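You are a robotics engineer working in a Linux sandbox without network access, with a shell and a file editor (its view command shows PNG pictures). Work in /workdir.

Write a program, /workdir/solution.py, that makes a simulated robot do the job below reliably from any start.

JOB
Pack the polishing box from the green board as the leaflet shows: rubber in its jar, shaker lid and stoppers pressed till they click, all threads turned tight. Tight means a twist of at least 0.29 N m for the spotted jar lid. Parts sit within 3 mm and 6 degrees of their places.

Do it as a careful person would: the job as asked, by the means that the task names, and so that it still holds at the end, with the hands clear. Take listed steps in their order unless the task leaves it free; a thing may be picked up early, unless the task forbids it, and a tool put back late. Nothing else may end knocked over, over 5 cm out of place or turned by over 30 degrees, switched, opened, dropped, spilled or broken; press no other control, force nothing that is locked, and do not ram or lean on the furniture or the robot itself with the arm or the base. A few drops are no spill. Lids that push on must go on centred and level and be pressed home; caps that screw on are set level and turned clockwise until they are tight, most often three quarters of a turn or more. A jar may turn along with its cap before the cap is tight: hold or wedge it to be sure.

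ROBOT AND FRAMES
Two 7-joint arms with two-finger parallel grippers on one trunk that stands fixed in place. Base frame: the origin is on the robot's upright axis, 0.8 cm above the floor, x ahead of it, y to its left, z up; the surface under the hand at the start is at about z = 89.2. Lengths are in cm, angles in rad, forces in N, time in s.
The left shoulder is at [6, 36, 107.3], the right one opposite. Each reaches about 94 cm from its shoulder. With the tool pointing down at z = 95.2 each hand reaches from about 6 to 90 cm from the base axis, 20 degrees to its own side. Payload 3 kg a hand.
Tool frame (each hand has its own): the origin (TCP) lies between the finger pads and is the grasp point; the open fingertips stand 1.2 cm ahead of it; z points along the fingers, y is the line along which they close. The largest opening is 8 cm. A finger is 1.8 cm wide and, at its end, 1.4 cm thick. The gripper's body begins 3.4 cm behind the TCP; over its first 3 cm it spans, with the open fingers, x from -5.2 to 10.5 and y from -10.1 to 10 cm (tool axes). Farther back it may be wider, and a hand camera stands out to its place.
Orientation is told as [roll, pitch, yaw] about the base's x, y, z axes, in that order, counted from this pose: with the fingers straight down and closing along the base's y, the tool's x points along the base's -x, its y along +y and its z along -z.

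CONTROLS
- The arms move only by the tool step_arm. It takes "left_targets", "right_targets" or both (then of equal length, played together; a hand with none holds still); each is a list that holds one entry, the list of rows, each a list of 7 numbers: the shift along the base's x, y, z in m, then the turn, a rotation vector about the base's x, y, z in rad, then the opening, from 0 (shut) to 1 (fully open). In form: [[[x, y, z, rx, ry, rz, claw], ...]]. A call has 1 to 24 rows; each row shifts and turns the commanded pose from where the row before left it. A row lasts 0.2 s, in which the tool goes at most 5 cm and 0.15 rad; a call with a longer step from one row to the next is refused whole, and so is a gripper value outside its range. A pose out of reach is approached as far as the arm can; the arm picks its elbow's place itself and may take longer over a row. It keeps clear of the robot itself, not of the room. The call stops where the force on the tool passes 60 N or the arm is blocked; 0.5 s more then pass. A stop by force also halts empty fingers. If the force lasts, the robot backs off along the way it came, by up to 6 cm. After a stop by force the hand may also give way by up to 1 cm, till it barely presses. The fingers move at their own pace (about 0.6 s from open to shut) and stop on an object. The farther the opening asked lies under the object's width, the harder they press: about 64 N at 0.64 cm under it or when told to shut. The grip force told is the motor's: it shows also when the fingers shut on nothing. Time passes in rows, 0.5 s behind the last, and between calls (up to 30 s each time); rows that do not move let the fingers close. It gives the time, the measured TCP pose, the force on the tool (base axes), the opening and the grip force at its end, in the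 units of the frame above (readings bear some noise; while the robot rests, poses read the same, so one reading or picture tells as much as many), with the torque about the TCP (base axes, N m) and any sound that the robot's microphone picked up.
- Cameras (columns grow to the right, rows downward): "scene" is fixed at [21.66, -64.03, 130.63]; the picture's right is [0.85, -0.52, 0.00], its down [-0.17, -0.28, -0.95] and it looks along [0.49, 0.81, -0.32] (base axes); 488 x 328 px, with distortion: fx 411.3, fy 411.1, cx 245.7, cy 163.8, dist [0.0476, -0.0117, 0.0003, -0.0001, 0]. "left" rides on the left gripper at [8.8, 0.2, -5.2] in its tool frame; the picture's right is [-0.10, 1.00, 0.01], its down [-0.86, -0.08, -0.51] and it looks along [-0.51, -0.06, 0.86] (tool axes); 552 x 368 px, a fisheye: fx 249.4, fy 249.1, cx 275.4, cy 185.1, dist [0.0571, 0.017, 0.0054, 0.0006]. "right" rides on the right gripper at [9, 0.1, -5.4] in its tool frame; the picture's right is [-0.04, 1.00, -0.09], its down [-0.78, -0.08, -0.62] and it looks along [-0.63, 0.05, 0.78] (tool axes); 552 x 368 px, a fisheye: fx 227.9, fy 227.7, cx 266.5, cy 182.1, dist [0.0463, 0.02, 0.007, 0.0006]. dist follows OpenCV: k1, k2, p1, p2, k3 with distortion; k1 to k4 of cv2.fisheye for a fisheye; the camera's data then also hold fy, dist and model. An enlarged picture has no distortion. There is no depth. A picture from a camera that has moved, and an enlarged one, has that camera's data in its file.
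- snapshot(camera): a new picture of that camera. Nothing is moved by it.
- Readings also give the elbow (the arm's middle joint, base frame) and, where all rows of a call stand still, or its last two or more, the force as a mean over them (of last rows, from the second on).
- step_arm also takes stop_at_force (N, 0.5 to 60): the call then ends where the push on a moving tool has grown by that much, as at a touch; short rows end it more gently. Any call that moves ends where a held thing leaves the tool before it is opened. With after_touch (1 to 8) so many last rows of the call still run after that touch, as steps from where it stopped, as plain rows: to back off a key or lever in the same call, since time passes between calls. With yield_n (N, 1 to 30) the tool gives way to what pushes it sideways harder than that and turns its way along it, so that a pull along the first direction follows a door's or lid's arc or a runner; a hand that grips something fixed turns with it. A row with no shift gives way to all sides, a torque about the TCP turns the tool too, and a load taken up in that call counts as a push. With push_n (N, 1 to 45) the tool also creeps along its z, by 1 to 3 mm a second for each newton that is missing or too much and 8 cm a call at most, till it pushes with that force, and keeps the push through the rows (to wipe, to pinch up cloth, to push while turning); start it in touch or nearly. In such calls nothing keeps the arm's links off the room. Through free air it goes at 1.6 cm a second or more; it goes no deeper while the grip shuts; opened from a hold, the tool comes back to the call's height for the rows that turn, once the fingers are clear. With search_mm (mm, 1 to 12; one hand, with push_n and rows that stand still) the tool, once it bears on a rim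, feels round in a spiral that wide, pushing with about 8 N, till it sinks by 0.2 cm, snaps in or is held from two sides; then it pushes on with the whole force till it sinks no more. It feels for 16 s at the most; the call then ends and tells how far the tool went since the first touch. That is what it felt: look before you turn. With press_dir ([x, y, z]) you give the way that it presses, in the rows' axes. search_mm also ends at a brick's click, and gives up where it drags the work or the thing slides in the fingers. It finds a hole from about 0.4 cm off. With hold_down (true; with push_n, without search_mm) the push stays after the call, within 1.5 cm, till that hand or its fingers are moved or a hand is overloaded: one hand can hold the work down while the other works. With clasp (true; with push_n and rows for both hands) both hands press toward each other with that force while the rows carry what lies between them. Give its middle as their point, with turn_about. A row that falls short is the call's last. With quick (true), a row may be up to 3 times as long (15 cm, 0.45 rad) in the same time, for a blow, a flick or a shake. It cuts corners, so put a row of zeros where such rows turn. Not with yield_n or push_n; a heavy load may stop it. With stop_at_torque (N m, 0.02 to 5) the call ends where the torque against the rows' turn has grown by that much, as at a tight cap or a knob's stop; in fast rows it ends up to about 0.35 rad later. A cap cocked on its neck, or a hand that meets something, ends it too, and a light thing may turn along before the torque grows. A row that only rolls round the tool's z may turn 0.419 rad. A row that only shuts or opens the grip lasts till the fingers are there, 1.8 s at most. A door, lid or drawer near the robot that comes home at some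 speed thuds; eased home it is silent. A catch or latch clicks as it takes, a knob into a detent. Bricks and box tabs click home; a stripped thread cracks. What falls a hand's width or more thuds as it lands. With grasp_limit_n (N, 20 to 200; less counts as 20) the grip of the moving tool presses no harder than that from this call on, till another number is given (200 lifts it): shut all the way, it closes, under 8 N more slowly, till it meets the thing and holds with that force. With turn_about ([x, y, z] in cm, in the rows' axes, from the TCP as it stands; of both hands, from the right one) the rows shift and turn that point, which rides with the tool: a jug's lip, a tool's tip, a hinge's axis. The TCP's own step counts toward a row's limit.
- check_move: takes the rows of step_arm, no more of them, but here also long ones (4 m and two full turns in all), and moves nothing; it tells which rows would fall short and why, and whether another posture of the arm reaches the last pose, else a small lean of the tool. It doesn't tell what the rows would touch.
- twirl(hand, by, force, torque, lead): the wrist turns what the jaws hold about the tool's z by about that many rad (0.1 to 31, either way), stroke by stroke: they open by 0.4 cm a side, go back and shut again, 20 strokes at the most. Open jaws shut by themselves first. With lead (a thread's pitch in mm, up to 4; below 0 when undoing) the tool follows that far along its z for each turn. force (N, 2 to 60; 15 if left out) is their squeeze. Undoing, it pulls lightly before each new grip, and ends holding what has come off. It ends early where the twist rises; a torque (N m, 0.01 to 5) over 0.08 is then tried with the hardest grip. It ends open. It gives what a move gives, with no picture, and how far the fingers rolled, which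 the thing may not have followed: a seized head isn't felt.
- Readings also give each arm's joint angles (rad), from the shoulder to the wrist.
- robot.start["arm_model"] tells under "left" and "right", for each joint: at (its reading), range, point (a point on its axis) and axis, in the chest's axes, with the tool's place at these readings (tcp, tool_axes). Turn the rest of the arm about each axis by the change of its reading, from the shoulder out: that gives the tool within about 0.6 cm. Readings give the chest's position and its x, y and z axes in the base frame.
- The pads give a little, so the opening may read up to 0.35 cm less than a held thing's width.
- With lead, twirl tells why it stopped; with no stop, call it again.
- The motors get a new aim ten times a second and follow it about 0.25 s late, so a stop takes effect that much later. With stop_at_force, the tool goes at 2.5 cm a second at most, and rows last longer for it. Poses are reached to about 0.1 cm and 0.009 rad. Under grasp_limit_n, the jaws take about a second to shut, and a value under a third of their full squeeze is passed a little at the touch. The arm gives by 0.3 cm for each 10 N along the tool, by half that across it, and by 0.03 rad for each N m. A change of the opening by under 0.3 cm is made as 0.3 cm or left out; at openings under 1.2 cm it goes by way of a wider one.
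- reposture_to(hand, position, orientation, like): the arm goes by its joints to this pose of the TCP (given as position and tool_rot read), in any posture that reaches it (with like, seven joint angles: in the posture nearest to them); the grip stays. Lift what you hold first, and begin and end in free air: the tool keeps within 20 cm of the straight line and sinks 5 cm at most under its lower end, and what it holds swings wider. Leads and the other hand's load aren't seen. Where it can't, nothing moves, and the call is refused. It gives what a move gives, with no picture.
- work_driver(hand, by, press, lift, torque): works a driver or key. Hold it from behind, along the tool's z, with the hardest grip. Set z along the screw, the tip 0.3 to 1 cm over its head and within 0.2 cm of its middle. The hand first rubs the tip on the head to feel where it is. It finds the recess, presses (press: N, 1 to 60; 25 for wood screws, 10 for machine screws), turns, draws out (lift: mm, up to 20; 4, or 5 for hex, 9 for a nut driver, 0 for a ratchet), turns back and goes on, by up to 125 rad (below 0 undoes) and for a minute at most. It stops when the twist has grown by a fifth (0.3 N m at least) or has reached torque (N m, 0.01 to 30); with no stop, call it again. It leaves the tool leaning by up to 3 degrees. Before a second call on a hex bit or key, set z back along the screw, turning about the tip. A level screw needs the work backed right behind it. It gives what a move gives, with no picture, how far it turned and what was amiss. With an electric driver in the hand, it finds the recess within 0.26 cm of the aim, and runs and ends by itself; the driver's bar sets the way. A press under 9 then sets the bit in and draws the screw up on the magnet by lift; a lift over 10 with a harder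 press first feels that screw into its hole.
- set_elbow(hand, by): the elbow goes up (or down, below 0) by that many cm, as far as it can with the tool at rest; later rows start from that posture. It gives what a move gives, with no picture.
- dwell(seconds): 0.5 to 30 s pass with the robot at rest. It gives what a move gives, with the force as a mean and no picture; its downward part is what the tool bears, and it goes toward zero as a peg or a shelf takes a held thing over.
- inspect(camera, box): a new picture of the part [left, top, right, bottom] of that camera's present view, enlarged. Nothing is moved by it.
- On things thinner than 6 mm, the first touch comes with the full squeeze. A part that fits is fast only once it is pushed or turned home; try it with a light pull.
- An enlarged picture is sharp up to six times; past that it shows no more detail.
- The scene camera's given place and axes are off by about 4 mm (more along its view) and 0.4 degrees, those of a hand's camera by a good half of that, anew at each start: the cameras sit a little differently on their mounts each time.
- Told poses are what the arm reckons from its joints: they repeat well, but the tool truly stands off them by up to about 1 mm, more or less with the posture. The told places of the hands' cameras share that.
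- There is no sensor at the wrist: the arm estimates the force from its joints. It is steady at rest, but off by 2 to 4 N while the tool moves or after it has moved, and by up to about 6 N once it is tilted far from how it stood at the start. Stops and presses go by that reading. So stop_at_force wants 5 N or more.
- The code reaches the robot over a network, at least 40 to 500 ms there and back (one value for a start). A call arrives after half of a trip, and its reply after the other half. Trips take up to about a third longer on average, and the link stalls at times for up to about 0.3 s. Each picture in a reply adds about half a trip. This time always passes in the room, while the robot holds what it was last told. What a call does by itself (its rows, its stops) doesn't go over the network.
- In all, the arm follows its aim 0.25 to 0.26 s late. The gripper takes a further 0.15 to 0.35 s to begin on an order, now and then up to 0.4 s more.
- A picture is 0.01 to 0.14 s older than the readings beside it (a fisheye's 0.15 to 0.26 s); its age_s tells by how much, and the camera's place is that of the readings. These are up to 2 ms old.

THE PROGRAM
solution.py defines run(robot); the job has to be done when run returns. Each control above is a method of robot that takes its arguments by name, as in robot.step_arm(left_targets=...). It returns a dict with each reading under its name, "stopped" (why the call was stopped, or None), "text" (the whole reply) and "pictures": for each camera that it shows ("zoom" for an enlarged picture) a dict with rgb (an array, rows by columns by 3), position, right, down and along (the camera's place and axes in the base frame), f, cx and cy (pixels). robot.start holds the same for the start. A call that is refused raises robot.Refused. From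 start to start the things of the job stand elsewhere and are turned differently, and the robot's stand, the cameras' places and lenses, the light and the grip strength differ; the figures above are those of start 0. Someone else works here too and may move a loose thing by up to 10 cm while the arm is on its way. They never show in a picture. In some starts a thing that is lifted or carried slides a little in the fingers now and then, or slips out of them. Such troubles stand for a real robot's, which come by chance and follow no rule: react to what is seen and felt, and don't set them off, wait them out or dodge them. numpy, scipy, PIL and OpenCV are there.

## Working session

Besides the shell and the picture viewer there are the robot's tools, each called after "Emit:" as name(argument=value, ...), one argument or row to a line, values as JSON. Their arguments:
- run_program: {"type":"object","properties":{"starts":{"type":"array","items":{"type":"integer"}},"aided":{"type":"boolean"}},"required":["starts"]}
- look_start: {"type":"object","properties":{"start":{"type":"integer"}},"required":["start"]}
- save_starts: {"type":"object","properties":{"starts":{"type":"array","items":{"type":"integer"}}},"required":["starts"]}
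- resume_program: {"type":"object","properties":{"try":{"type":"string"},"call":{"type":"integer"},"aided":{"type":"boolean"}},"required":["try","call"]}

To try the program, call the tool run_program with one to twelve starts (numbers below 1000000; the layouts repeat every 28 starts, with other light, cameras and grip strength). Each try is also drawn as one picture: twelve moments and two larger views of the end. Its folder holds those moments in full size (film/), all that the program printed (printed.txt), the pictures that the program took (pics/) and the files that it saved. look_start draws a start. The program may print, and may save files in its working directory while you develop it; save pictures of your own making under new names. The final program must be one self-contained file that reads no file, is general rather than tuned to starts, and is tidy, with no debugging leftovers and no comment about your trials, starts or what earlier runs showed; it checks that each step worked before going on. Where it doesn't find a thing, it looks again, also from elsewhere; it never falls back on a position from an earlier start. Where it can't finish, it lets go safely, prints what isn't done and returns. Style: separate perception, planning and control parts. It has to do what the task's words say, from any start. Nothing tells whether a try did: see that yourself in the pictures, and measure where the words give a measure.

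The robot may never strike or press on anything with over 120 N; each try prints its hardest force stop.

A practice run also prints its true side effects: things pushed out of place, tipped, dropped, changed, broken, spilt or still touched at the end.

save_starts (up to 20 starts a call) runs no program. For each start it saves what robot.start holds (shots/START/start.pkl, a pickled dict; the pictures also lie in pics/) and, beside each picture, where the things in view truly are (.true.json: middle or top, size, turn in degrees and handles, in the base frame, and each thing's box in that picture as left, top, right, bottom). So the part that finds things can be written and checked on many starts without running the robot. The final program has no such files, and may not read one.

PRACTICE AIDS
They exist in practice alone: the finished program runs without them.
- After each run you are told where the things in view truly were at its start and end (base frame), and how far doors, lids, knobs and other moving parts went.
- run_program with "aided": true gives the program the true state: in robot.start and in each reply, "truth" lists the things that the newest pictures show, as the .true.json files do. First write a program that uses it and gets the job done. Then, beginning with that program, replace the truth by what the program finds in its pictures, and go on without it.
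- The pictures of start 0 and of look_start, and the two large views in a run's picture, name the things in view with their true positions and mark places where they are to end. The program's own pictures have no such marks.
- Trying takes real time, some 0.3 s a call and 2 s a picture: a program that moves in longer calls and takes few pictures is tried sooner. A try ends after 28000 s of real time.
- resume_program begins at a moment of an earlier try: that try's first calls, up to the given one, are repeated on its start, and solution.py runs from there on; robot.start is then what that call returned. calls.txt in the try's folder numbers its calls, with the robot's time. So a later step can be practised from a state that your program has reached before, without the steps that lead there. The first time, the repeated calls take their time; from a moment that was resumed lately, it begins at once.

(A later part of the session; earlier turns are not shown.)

Emit:
run_program(
  starts=[176,177,178,179,180,181,182,183,184,185,186,187],
)

```text
start 176: the program ran to its end; ended at 1000 s after 540 calls; force stops 0; side effects: none; picture: runs/049_start176/film.png
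truly, at the start (base frame, cm): stone polish bottle middle [67.2, -15.0, 95.9], turned 127.0 degrees; stone spirit bottle middle [66.6, -25.9, 95.9], turned 118.0 degrees; stone oil bottle middle [47.5, -18.6, 95.9], turned -129.0 degrees; small rubber jar middle [71.9, 26.8, 94.4], turned -76.0 degrees; small polishing rubber middle [88.7, 29.9, 92.5], turned -57.0 degrees; pumice shaker middle [64.3, 21.9, 93.2], turned -23.0 degrees; short polish brush middle [65.1, 32.5, 97.3], turned -55.0 degrees; shellac stick middle [55.7, -12.8, 91.7], turned 114.0 degrees; small cork block middle [57.1, -21.0, 93.2], turned 98.0 degrees; cork stopper middle [60.3, -15.5, 92.1], turned 180.0 degrees; cork stopper middle [40.6, -18.3, 90.9], turned 162.0 degrees; cork stopper middle [45.0, -7.5, 90.9], turned -35.0 degrees; spotted jar lid middle [73.4, 35.7, 91.1], turned -42.0 degrees; shaker lid middle [80.1, 26.1, 91.6], turned -36.0 degrees; fitted polishing box middle [64.6, 5.5, 93.5], turned -110.0 degrees; baize work board middle [64.8, 5.4, 91.7], turned -110.0 degrees
truly, at the end (base frame, cm): stone polish bottle middle [71.4, 11.3, 97.1], turned 48.0 degrees; stone spirit bottle middle [68.9, 4.4, 97.1], turned -111.0 degrees; stone oil bottle middle [66.6, -1.9, 97.1], turned -110.0 degrees; small rubber jar middle [63.4, 13.6, 96.6], turned -125.0 degrees; small polishing rubber middle [63.1, 13.5, 96.3], turned 137.0 degrees; pumice shaker middle [60.7, 7.2, 95.8], turned -144.0 degrees; short polish brush middle [65.6, -5.7, 98.4], turned -175.0 degrees; shellac stick middle [61.4, -4.3, 95.6], turned 160.0 degrees; small cork block middle [58.1, 0.3, 95.6], turned 70.0 degrees; cork stopper middle [66.6, -1.9, 102.1], turned -140.0 degrees; cork stopper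 middle [71.4, 11.3, 102.1], turned -138.0 degrees; cork stopper middle [68.9, 4.4, 102.1], turned 95.0 degrees; spotted jar lid middle [63.4, 13.6, 99.7], turned 95.0 degrees; shaker lid middle [60.7, 7.2, 97.8], turned -76.0 degrees
Looking again: the jar is not where it was.
Planning anew: the stopper has shifted.
The box is packed.

start 177: the program ran to its end; ended at 1196 s after 639 calls; force stops 0; side effects: none; picture: runs/049_start177/film.png
truly, at the start (base frame, cm): stone polish bottle middle [59.1, -39.1, 97.1], turned 117.0 degrees; stone spirit bottle middle [53.7, -48.7, 97.1], turned 54.0 degrees; stone oil bottle middle [50.5, -37.7, 97.1], turned 101.0 degrees; small rubber jar middle [73.2, -6.2, 95.6], turned 44.0 degrees; small polishing rubber middle [69.1, 4.3, 94.9], turned -60.0 degrees; pumice shaker middle [59.3, 0.4, 94.4], turned -100.0 degrees; short polish brush middle [62.4, 6.2, 98.5], turned -94.0 degrees; shellac stick middle [45.4, -33.5, 92.8], turned 129.0 degrees; small cork block middle [43.1, -48.0, 93.9], turned 27.0 degrees; cork stopper middle [34.7, -22.1, 92.1], turned 129.0 degrees; cork stopper middle [33.9, -30.8, 92.0], turned 78.0 degrees; cork stopper middle [32.7, -39.5, 93.3], turned -95.0 degrees; spotted jar lid middle [77.1, 2.6, 92.7], turned 45.0 degrees; shaker lid middle [88.4, -0.8, 91.5], turned 11.0 degrees; leaflet middle [79.3, -34.0, 104.2], turned -118.0 degrees; fitted polishing box middle [57.4, -20.4, 94.7], turned -120.0 degrees
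truly, at the end (base frame, cm): stone polish bottle middle [65.2, -15.9, 98.3], turned 147.0 degrees; stone spirit bottle middle [61.6, -22.2, 98.3], turned 85.0 degrees; stone oil bottle middle [58.3, -28.1, 98.3], turned 112.0 degrees; small rubber jar middle [57.9, -12.3, 97.8], turned -25.0 degrees; small polishing rubber middle [58.1, -12.4, 97.5], turned -165.0 degrees; pumice shaker middle [54.0, -18.0, 97.0], turned 160.0 degrees; short polish brush middle [56.7, -31.6, 99.6], turned -123.0 degrees; shellac stick middle [52.9, -29.5, 96.8], turned 150.0 degrees; small cork block middle [50.2, -24.4, 96.8], turned 60.0 degrees; cork stopper middle [58.3, -28.1, 103.3], turned 10.0 degrees; cork stopper middle [61.6, -22.2, 103.3], turned -161.0 degrees; cork stopper middle [65.2, -15.9, 103.3], turned -76.0 degrees; spotted jar lid middle [57.9, -12.3, 100.8], turned -99.0 degrees; shaker lid middle [54.0, -18.0, 99.0], turned 103.0 degrees
The box is packed.

start 178: the program ran to its end; ended at 1014 s after 574 calls; force stops 0; side effects: none; picture: runs/049_start178/film.png
truly, at the start (base frame, cm): stone polish bottle middle [73.9, 4.2, 95.8], turned 6.0 degrees; stone spirit bottle middle [55.2, 11.2, 95.8], turned -161.0 degrees; stone oil bottle middle [69.0, -2.1, 95.8], turned 105.0 degrees; small rubber jar middle [77.5, 40.0, 94.3], turned 122.0 degrees; small polishing rubber middle [70.3, 38.3, 93.7], turned -109.0 degrees; pumice shaker middle [89.2, 46.6, 91.9], turned -68.0 degrees; short polish brush middle [62.3, 46.0, 97.1], turned -102.0 degrees; shellac stick middle [63.3, 3.3, 91.6], turned 57.0 degrees; small cork block middle [71.7, -11.6, 91.0], turned -15.0 degrees; cork stopper middle [54.6, 3.0, 92.0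], turned -164.0 degrees; cork stopper middle [75.5, -2.4, 92.0], turned -171.0 degrees; cork stopper middle [58.4, -4.3, 92.0], turned -177.0 degrees; spotted jar lid middle [72.6, 54.2, 90.4], turned 96.0 degrees; shaker lid middle [82.8, 50.9, 91.0], turned 153.0 degrees; fitted polishing box middle [69.1, 22.3, 93.4], turned -97.0 degrees; baize work board middle [69.3, 22.2, 91.6], turned -97.0 degrees
truly, at the end (base frame, cm): stone polish bottle middle [74.5, 29.4, 97.0], turned 29.0 degrees; stone spirit bottle middle [73.5, 22.2, 97.0], turned -157.0 degrees; stone oil bottle middle [72.8, 15.5, 97.0], turned 118.0 degrees; small rubber jar middle [66.3, 29.8, 96.5], turned 94.0 degrees; small polishing rubber middle [66.1, 29.8, 96.3], turned 176.0 degrees; pumice shaker middle [65.0, 23.1, 95.7], turned -25.0 degrees; short polish brush middle [72.6, 11.6, 98.3], turned 172.0 degrees; shellac stick middle [68.2, 12.0, 95.5], turned 83.0 degrees; small cork block middle [63.8, 15.6, 95.5], turned -97.0 degrees; cork stopper middle [73.5, 22.2, 102.0], turned 172.0 degrees; cork stopper middle [74.5, 29.4, 102.0], turned 101.0 degrees; cork stopper middle [72.8, 15.5, 102.0], turned 70.0 degrees; spotted jar lid middle [66.3, 29.8, 99.6], turned 68.0 degrees; shaker lid middle [65.0, 23.1, 97.7], turned 147.0 degrees
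The box is packed.

start 179: the program ran to its end; ended at 1288 s after 618 calls; force stops 0; side effects: none; picture: runs/049_start179/film.png
truly, at the start (base frame, cm): stone polish bottle middle [65.7, -13.8, 95.3], turned 13.0 degrees; stone spirit bottle middle [63.6, -22.0, 95.3], turned 136.0 degrees; stone oil bottle middle [59.5, -9.9, 95.3], turned -89.0 degrees; small rubber jar middle [73.6, 19.5, 93.8], turned -64.0 degrees; small polishing rubber middle [65.0, 40.2, 92.0], turned 96.0 degrees; pumice shaker middle [77.6, 31.0, 92.6], turned -85.0 degrees; short polish brush middle [58.5, 32.1, 96.7], turned 52.0 degrees; shellac stick middle [55.6, -11.5, 91.1], turned 144.0 degrees; small cork block middle [56.1, -18.4, 92.6], turned -160.0 degrees; cork stopper middle [43.6, -19.1, 91.5], turned 120.0 degrees; cork stopper middle [40.6, -4.9, 90.3], turned 176.0 degrees; cork stopper middle [48.2, -19.0, 91.5], turned 19.0 degrees; spotted jar lid middle [58.4, 26.7, 91.1], turned -172.0 degrees; shaker lid middle [83.6, 36.8, 89.8], turned -27.0 degrees; checked polishing rubber middle [77.1, 41.9, 91.5]; fitted polishing box middle [61.3, 5.3, 92.9], turned -103.0 degrees
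truly, at the end (base frame, cm): stone polish bottle middle [67.3, 11.9, 96.5], turned -70.0 degrees; stone spirit bottle middle [65.7, 4.7, 96.5], turned 153.0 degrees; stone oil bottle middle [64.2, -1.7, 96.5], turned -72.0 degrees; small rubber jar middle [59.2, 13.2, 96.0], turned -126.0 degrees; small polishing rubber middle [59.0, 13.0, 95.8], turned -174.0 degrees; pumice shaker middle [57.2, 6.5, 95.2], turned -88.0 degrees; short polish brush middle [63.7, -5.8, 97.8], turned -28.0 degrees; shellac stick middle [59.4, -4.8, 95.0], turned 169.0 degrees; small cork block middle [55.5, -0.7, 95.0], turned -103.0 degrees; cork stopper middle [65.7, 4.7, 101.5], turned 148.0 degrees; cork stopper middle [64.2, -1.7, 101.5], turned 157.0 degrees; cork stopper middle [67.3, 11.9, 101.5], turned 46.0 degrees; spotted jar lid middle [59.2, 13.2, 99.1], turned -85.0 degrees; shaker lid middle [57.2, 6.5, 97.2], turned 0.0 degrees
Looking again: the rubber is not where it was.
Planning anew: the rubber has shifted.
The box is packed.

start 180: the program ran to its end; ended at 1307 s after 659 calls; force stops 0; side effects: none; picture: runs/049_start180/film.png
truly, at the start (base frame, cm): stone polish bottle middle [32.8, -28.6, 92.2], turned -116.0 degrees; stone spirit bottle middle [54.9, -51.5, 91.9], turned 154.0 degrees; stone oil bottle middle [36.2, -22.1, 91.6], turned 65.0 degrees; small rubber jar middle [77.2, -1.5, 94.5], turned 168.0 degrees; small polishing rubber middle [71.1, 0.2, 93.9], turned -49.0 degrees; pumice shaker middle [73.7, 19.2, 91.6], turned 156.0 degrees; short polish brush middle [64.7, 11.3, 97.3], turned -36.0 degrees; shellac stick middle [53.4, -29.4, 91.8], turned -95.0 degrees; small cork block middle [50.2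, -38.5, 93.3], turned -62.0 degrees; cork stopper middle [44.7, -17.5, 91.0], turned 75.0 degrees; cork stopper middle [48.1, -29.9, 92.2], turned 86.0 degrees; cork stopper middle [65.1, -33.0, 92.2], turned -70.0 degrees; spotted jar lid middle [82.2, 4.4, 91.8], turned -60.0 degrees; shaker lid middle [91.6, 6.7, 90.5], turned 84.0 degrees; fitted polishing box middle [63.1, -13.5, 93.6], turned -117.0 degrees; baize work board middle [63.3, -13.6, 91.8], turned -117.0 degrees
truly, at the end (base frame, cm): stone polish bottle middle [70.6, -8.4, 97.2], turned 65.0 degrees; stone spirit bottle middle [67.4, -14.9, 97.2], turned 89.0 degrees; stone oil bottle middle [64.4, -20.9, 97.2], turned 82.0 degrees; small rubber jar middle [63.0, -5.4, 96.7], turned -170.0 degrees; small polishing rubber middle [63.2, -5.6, 96.5], turned 175.0 degrees; pumice shaker middle [59.6, -11.3, 95.9], turned 46.0 degrees; short polish brush middle [62.9, -24.7, 98.5], turned -63.0 degrees; shellac stick middle [58.9, -22.7, 95.7], turned 153.0 degrees; small cork block middle [56.1, -17.9, 95.7], turned -117.0 degrees; cork stopper middle [64.4, -20.9, 102.2], turned 158.0 degrees; cork stopper middle [70.6, -8.4, 102.2], turned -140.0 degrees; cork stopper middle [67.4, -14.9, 102.2], turned -12.0 degrees; spotted jar lid middle [63.0, -5.4, 99.8], turned 153.0 degrees; shaker lid middle [59.6, -11.3, 97.9], turned 157.0 degrees
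Planning anew: the stopper has shifted.
The box is packed.

start 181: the program ran to its end; ended at 1162 s after 563 calls; force stops 0; side effects: none; picture: runs/049_start181/film.png
truly, at the start (base frame, cm): stone polish bottle middle [66.5, -28.4, 95.4], turned -16.0 degrees; stone spirit bottle middle [65.4, -44.4, 91.3], turned 167.0 degrees; stone oil bottle middle [64.1, -21.4, 95.4], turned -61.0 degrees; small rubber jar middle [79.6, 8.4, 93.9], turned 23.0 degrees; small polishing rubber middle [83.8, 24.2, 92.0], turned 96.0 degrees; pumice shaker middle [75.0, 22.1, 92.7], turned 16.0 degrees; short polish brush middle [69.8, 22.1, 96.8], turned -84.0 degrees; shellac stick middle [56.5, -19.3, 91.1], turned 128.0 degrees; small cork block middle [58.7, -28.8, 92.7], turned -37.0 degrees; cork stopper middle [43.0, -26.8, 90.4], turned -83.0 degrees; cork stopper middle [45.4, -17.7, 90.4], turned 116.0 degrees; cork stopper middle [49.9, -13.7, 91.6], turned -6.0 degrees; spotted jar lid middle [73.8, 29.6, 90.0], turned -66.0 degrees; shaker lid middle [93.6, 11.9, 89.8], turned -104.0 degrees; fitted polishing box middle [67.3, -4.7, 93.0], turned -114.0 degrees; baize work board middle [67.5, -4.8, 91.2], turned -114.0 degrees
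truly, at the end (base frame, cm): stone polish bottle middle [74.7, -20.0, 92.7], turned -52.0 degrees; stone spirit bottle middle [71.4, -6.0, 96.6], turned -20.0 degrees; stone oil bottle middle [68.6, -12.2, 96.6], turned -41.0 degrees; small rubber jar middle [66.8, 3.3, 96.1], turned -112.0 degrees; small polishing rubber middle [66.9, 3.3, 95.8], turned -71.0 degrees; pumice shaker middle [63.6, -2.6, 95.3], turned -19.0 degrees; short polish brush middle [69.9, 22.1, 96.8], turned -84.0 degrees; shellac stick middle [63.3, -14.1, 95.1], turned -25.0 degrees; small cork block middle [60.3, -9.3, 95.1], turned -115.0 degrees; cork stopper middle [43.0, -26.8, 90.4], turned -83.0 degrees; cork stopper middle [45.4, -17.7, 90.4], turned 116.0 degrees; cork stopper middle [49.9, -13.7, 91.6], turned -6.0 degrees; spotted jar lid middle [66.8, 3.3, 99.1], turned -12.0 degrees; shaker lid middle [63.6, -2.6, 97.3], turned -6.0 degrees
Looking again: the polish bottle slipped out.
Stuck: no way was found to fetch the polish bottle.
Stuck: no way was found to fetch the polish bottle.
Stuck: no way was found to fetch the polish bottle.
Not done: polish bottle, stopper of the polish bottle, stopper of the spirit bottle, stopper of the oil bottle, brush

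start 182: the program ran to its end; ended at 1148 s after 611 calls; force stops 0; side effects: none; picture: runs/049_start182/film.png
truly, at the start (base frame, cm): stone polish bottle middle [77.3, -11.8, 96.3], turned -41.0 degrees; stone spirit bottle middle [69.7, -26.0, 92.1], turned 166.0 degrees; stone oil bottle middle [59.5, 6.1, 96.3], turned -82.0 degrees; small rubber jar middle [86.4, 26.5, 94.8], turned -120.0 degrees; small polishing rubber middle [86.2, 36.8, 94.1], turned 38.0 degrees; pumice shaker middle [68.7, 30.7, 93.6], turned -61.0 degrees; short polish brush middle [72.6, 37.8, 97.7], turned -118.0 degrees; shellac stick middle [67.3, -3.5, 92.0], turned 51.0 degrees; small cork block middle [60.9, -17.2, 93.2], turned 68.0 degrees; cork stopper middle [48.9, -9.4, 91.3], turned -136.0 degrees; cork stopper middle [58.1, -2.2, 92.5], turned 88.0 degrees; cork stopper middle [53.3, -18.9, 91.3], turned -133.0 degrees; spotted jar lid middle [75.4, 45.2, 90.9], turned -64.0 degrees; shaker lid middle [83.3, 45.5, 90.7], turned 90.0 degrees; fitted polishing box middle [73.9, 10.8, 93.9], turned -106.0 degrees; baize work board middle [74.1, 10.8, 92.1], turned -106.0 degrees
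truly, at the end (base frame, cm): stone polish bottle middle [80.4, 17.0, 97.5], turned -87.0 degrees; stone spirit bottle middle [78.3, 10.0, 97.5], turned -49.0 degrees; stone oil bottle middle [76.4, 3.6, 97.5], turned 32.0 degrees; small rubber jar middle [72.3, 18.7, 97.0], turned 88.0 degrees; small polishing rubber middle [72.6, 18.7, 96.7], turned -137.0 degrees; pumice shaker middle [70.0, 12.2, 96.2], turned -87.0 degrees; short polish brush middle [75.7, -0.4, 98.8], turned -87.0 degrees; shellac stick middle [71.4, 1.0, 96.0], turned 74.0 degrees; small cork block middle [67.7, 5.1, 96.0], turned 74.0 degrees; cork stopper middle [78.3, 10.0, 102.5], turned -177.0 degrees; cork stopper middle [80.4, 17.0, 102.5], turned 141.0 degrees; cork stopper middle [76.4, 3.6, 102.5], turned -24.0 degrees; spotted jar lid middle [72.3, 18.7, 100.0], turned -46.0 degrees; shaker lid middle [70.0, 12.2, 98.2], turned -16.0 degrees
Looking again: the shellac stick is not where it was.
The box is packed.

start 183: the program ran to its end; ended at 1267 s after 648 calls; force stops 0; side effects: none; picture: runs/049_start183/film.png
truly, at the start (base frame, cm): stone polish bottle middle [75.5, -6.1, 95.9], turned 136.0 degrees; stone spirit bottle middle [74.6, -13.3, 95.9], turned 16.0 degrees; stone oil bottle middle [70.1, -3.3, 95.9], turned -142.0 degrees; small rubber jar middle [90.2, 33.9, 94.4], turned 12.0 degrees; small polishing rubber middle [77.6, 42.5, 93.7], turned -58.0 degrees; pumice shaker middle [71.2, 32.7, 93.2], turned -123.0 degrees; short polish brush middle [72.7, 41.0, 97.3], turned -58.0 degrees; shellac stick middle [66.1, -4.8, 91.6], turned 134.0 degrees; small cork block middle [66.5, -18.5, 91.1], turned 11.0 degrees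; cork stopper middle [57.0, -12.5, 90.9], turned 78.0 degrees; cork stopper middle [58.8, 6.4, 92.1], turned 67.0 degrees; cork stopper middle [54.5, -1.0, 90.9], turned -177.0 degrees; spotted jar lid middle [82.5, 35.1, 91.7], turned -86.0 degrees; shaker lid middle [98.7, 38.6, 90.3], turned -6.0 degrees; fitted polishing box middle [74.1, 14.1, 93.5], turned -106.0 degrees
truly, at the end (base frame, cm): stone polish bottle middle [80.6, 20.3, 97.1], turned -180.0 degrees; stone spirit bottle middle [78.5, 13.4, 97.1], turned -79.0 degrees; stone oil bottle middle [76.6, 6.9, 97.1], turned -78.0 degrees; small rubber jar middle [72.5, 22.1, 96.6], turned 52.0 degrees; small polishing rubber middle [72.6, 22.1, 96.3], turned -127.0 degrees; pumice shaker middle [70.2, 15.5, 95.8], turned -165.0 degrees; short polish brush middle [75.9, 2.9, 98.4], turned 99.0 degrees; shellac stick middle [71.6, 4.2, 95.6], turned -16.0 degrees; small cork block middle [67.9, 8.4, 95.6], turned -106.0 degrees; cork stopper middle [76.6, 6.9, 102.1], turned 21.0 degrees; cork stopper middle [80.6, 20.3, 102.1], turned 61.0 degrees; cork stopper middle [78.5, 13.4, 102.1], turned 57.0 degrees; spotted jar lid middle [72.5, 22.1, 99.6], turned -145.0 degrees; shaker lid middle [70.2, 15.5, 97.8], turned 24.0 degrees
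The box is packed.

start 184: the program ran to its end; ended at 1206 s after 582 calls; force stops 0; side effects: none; picture: runs/049_start184/film.png
truly, at the start (base frame, cm): stone polish bottle middle [58.2, -37.0, 97.0], turned -39.0 degrees; stone spirit bottle middle [52.5, -45.5, 97.0], turned -152.0 degrees; stone oil bottle middle [49.9, -41.4, 97.0], turned 37.0 degrees; small rubber jar middle [76.6, -9.1, 95.5], turned 63.0 degrees; small polishing rubber middle [71.1, 13.1, 93.6], turned 19.0 degrees; pumice shaker middle [68.2, 2.4, 94.3], turned -122.0 degrees; short polish brush middle [66.7, 7.2, 98.4], turned 30.0 degrees; shellac stick middle [50.2, -32.9, 92.7], turned 95.0 degrees; small cork block middle [40.5, -39.4, 94.3], turned 147.0 degrees; cork stopper middle [38.8, -30.0, 92.0], turned 91.0 degrees; cork stopper middle [44.5, -32.0, 93.6], turned 82.0 degrees; cork stopper middle [41.3, -21.1, 92.0], turned -71.0 degrees; spotted jar lid middle [90.5, -1.2, 91.6], turned 101.0 degrees; shaker lid middle [76.1, 3.4, 92.6], turned -128.0 degrees; fitted polishing box middle [61.8, -19.4, 94.6], turned -119.0 degrees; leaflet middle [84.1, -32.0, 104.1], turned -119.0 degrees
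truly, at the end (base frame, cm): stone polish bottle middle [69.6, -14.7, 98.2], turned -18.0 degrees; stone spirit bottle middle [65.9, -21.2, 98.2], turned -123.0 degrees; stone oil bottle middle [62.5, -26.9, 98.2], turned 58.0 degrees; small rubber jar middle [62.1, -11.1, 97.7], turned -71.0 degrees; small polishing rubber middle [62.0, -11.3, 97.4], turned -179.0 degrees; pumice shaker middle [58.3, -17.1, 96.9], turned -152.0 degrees; short polish brush middle [61.0, -30.6, 99.5], turned 1.0 degrees; shellac stick middle [57.1, -28.4, 96.7], turned -30.0 degrees; small cork block middle [54.5, -23.5, 96.7], turned -119.0 degrees; cork stopper middle [65.9, -21.2, 103.2], turned 162.0 degrees; cork stopper middle [69.6, -14.7, 103.2], turned 90.0 degrees; cork stopper middle [62.5, -26.9, 103.2], turned -100.0 degrees; spotted jar lid middle [62.1, -11.1, 100.7], turned 56.0 degrees; shaker lid middle [58.3, -17.1, 98.9], turned 132.0 degrees
The box is packed.

start 185: the program ran to its end; ended at 970 s after 588 calls; force stops 0; side effects: none; picture: runs/049_start185/film.png
truly, at the start (base frame, cm): stone polish bottle middle [62.1, -28.3, 95.6], turned -65.0 degrees; stone spirit bottle middle [60.3, -36.6, 95.6], turned 148.0 degrees; stone oil bottle middle [46.1, -10.8, 95.6], turned -74.0 degrees; small rubber jar middle [74.8, 7.7, 94.1], turned 88.0 degrees; small polishing rubber middle [68.2, 16.9, 93.4], turned 40.0 degrees; pumice shaker middle [63.2, 17.7, 92.9], turned -146.0 degrees; short polish brush middle [59.8, 20.0, 97.0], turned 57.0 degrees; shellac stick middle [52.3, -25.2, 91.3], turned 118.0 degrees; small cork block middle [54.0, -39.2, 90.8], turned -173.0 degrees; cork stopper middle [44.7, -16.4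, 91.8], turned 20.0 degrees; cork stopper middle [52.4, -31.1, 91.8], turned 47.0 degrees; cork stopper middle [38.0, -31.6, 90.6], turned 166.0 degrees; spotted jar lid middle [78.1, 20.4, 90.8], turned 102.0 degrees; shaker lid middle [69.6, 28.0, 90.0], turned 56.0 degrees; fitted polishing box middle [60.5, -6.9, 93.2], turned -108.0 degrees; baize work board middle [60.7, -7.0, 91.4], turned -108.0 degrees
truly, at the end (base frame, cm): stone polish bottle middle [67.1, -0.9, 96.8], turned 8.0 degrees; stone spirit bottle middle [64.8, -7.8, 96.8], turned 170.0 degrees; stone oil bottle middle [62.8, -14.2, 96.8], turned -82.0 degrees; small rubber jar middle [59.1, 1.2, 96.3], turned -10.0 degrees; small polishing rubber middle [59.2, 0.9, 96.0], turned -139.0 degrees; pumice shaker middle [56.6, -5.4, 95.5], turned 47.0 degrees; short polish brush middle [62.0, -18.1, 98.1], turned 118.0 degrees; shellac stick middle [57.7, -16.8, 95.3], turned 72.0 degrees; small cork block middle [54.1, -12.5, 95.3], turned -108.0 degrees; cork stopper middle [62.8, -14.2, 101.8], turned -78.0 degrees; cork stopper middle [67.1, -0.9, 101.8], turned 68.0 degrees; cork stopper middle [64.8, -7.8, 101.8], turned -141.0 degrees; spotted jar lid middle [59.1, 1.2, 99.3], turned -170.0 degrees; shaker lid middle [56.6, -5.4, 97.5], turned -11.0 degrees
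Looking again: the stopper is not where it was.
The box is packed.

start 186: the program ran to its end; ended at 1203 s after 600 calls; force stops 0; side effects: none; picture: runs/049_start186/film.png
truly, at the start (base frame, cm): stone polish bottle middle [65.0, -17.3, 95.6], turned -15.0 degrees; stone spirit bottle middle [65.9, -29.5, 95.6], turned -140.0 degrees; stone oil bottle middle [58.4, -17.3, 95.6], turned -151.0 degrees; small rubber jar middle [71.3, 17.6, 94.1], turned 107.0 degrees; small polishing rubber middle [67.5, 25.6, 93.4], turned 143.0 degrees; pumice shaker middle [58.2, 19.4, 92.9], turned 113.0 degrees; short polish brush middle [59.3, 28.3, 97.0], turned -102.0 degrees; shellac stick middle [51.9, -15.2, 91.3], turned 139.0 degrees; small cork block middle [51.6, -24.0, 92.9], turned 177.0 degrees; cork stopper middle [43.2, -9.8, 90.4], turned 134.0 degrees; cork stopper middle [42.6, -28.7, 90.6], turned -17.0 degrees; cork stopper middle [38.3, -18.3, 90.6], turned 30.0 degrees; spotted jar lid middle [85.0, 26.1, 90.2], turned -34.0 degrees; shaker lid middle [73.8, 25.0, 91.2], turned -131.0 degrees; fitted polishing box middle [61.2, 1.4, 93.2], turned -105.0 degrees; baize work board middle [61.4, 1.4, 91.4], turned -105.0 degrees
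truly, at the end (base frame, cm): stone polish bottle middle [67.5, 7.8, 96.8], turned 20.0 degrees; stone spirit bottle middle [65.6, 0.8, 96.8], turned -85.0 degrees; stone oil bottle middle [63.8, -5.7, 96.8], turned -147.0 degrees; small rubber jar middle [59.3, 9.4, 96.3], turned 52.0 degrees; small polishing rubber middle [59.2, 9.6, 96.0], turned 75.0 degrees; pumice shaker middle [57.2, 2.7, 95.5], turned 68.0 degrees; short polish brush middle [63.2, -9.8, 98.1], turned 148.0 degrees; shellac stick middle [59.0, -8.6, 95.3], turned 165.0 degrees; small cork block middle [55.1, -4.4, 95.3], turned -105.0 degrees; cork stopper middle [67.5, 7.8, 101.8], turned 77.0 degrees; cork stopper middle [63.8, -5.7, 101.8], turned -167.0 degrees; cork stopper middle [65.6, 0.8, 101.8], turned 168.0 degrees; spotted jar lid middle [59.3, 9.4, 99.3], turned -169.0 degrees; shaker lid middle [57.2, 2.7, 97.5], turned -166.0 degrees
The box is packed.

start 187: the program ran to its end; ended at 1096 s after 545 calls; force stops 0; side effects: none; picture: runs/049_start187/film.png
truly, at the start (base frame, cm): stone polish bottle middle [67.7, -23.9, 96.8], turned 120.0 degrees; stone spirit bottle middle [63.8, -37.8, 92.7], turned 162.0 degrees; stone oil bottle middle [63.9, -16.2, 96.8], turned -139.0 degrees; small rubber jar middle [81.1, 15.1, 95.3], turned -23.0 degrees; small polishing rubber middle [67.3, 18.4, 94.6], turned 33.0 degrees; pumice shaker middle [90.1, 25.0, 92.9], turned -112.0 degrees; short polish brush middle [66.1, 28.5, 98.2], turned 108.0 degrees; shellac stick middle [56.5, -12.0, 92.6], turned 136.0 degrees; small cork block middle [52.8, -22.1, 94.1], turned -175.0 degrees; cork stopper middle [45.1, -13.9, 91.8], turned 31.0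 degrees; cork stopper middle [44.0, -8.3, 91.8], turned 33.0 degrees; cork stopper middle [43.7, -20.3, 91.8], turned -21.0 degrees; spotted jar lid middle [78.1, 25.4, 92.6], turned -55.0 degrees; shaker lid middle [71.5, 36.7, 91.3], turned -85.0 degrees; fitted polishing box middle [66.1, 1.5, 94.4], turned -109.0 degrees; checked polishing rubber middle [85.7, 36.3, 93.0]
truly, at the end (base frame, cm): stone polish bottle middle [72.8, 7.5, 98.0], turned 21.0 degrees; stone spirit bottle middle [70.4, 0.6, 98.0], turned 85.0 degrees; stone oil bottle middle [68.2, -5.8, 98.0], turned -123.0 degrees; small rubber jar middle [64.8, 9.6, 97.5], turned 169.0 degrees; small polishing rubber middle [64.9, 9.4, 97.2], turned -100.0 degrees; pumice shaker middle [62.1, 3.2, 96.7], turned -61.0 degrees; short polish brush middle [67.3, -9.6, 99.3], turned 148.0 degrees; shellac stick middle [63.1, -8.2, 96.5], turned -20.0 degrees; small cork block middle [59.6, -3.9, 96.5], turned -109.0 degrees; cork stopper middle [70.4, 0.6, 103.0], turned -18.0 degrees; cork stopper middle [68.2, -5.8, 103.0], turned -48.0 degrees; cork stopper middle [72.8, 7.5, 103.0], turned 61.0 degrees; spotted jar lid middle [64.8, 9.6, 100.6], turned -12.0 degrees; shaker lid middle [62.1, 3.2, 98.7], turned -175.0 degrees
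The box is packed.
```

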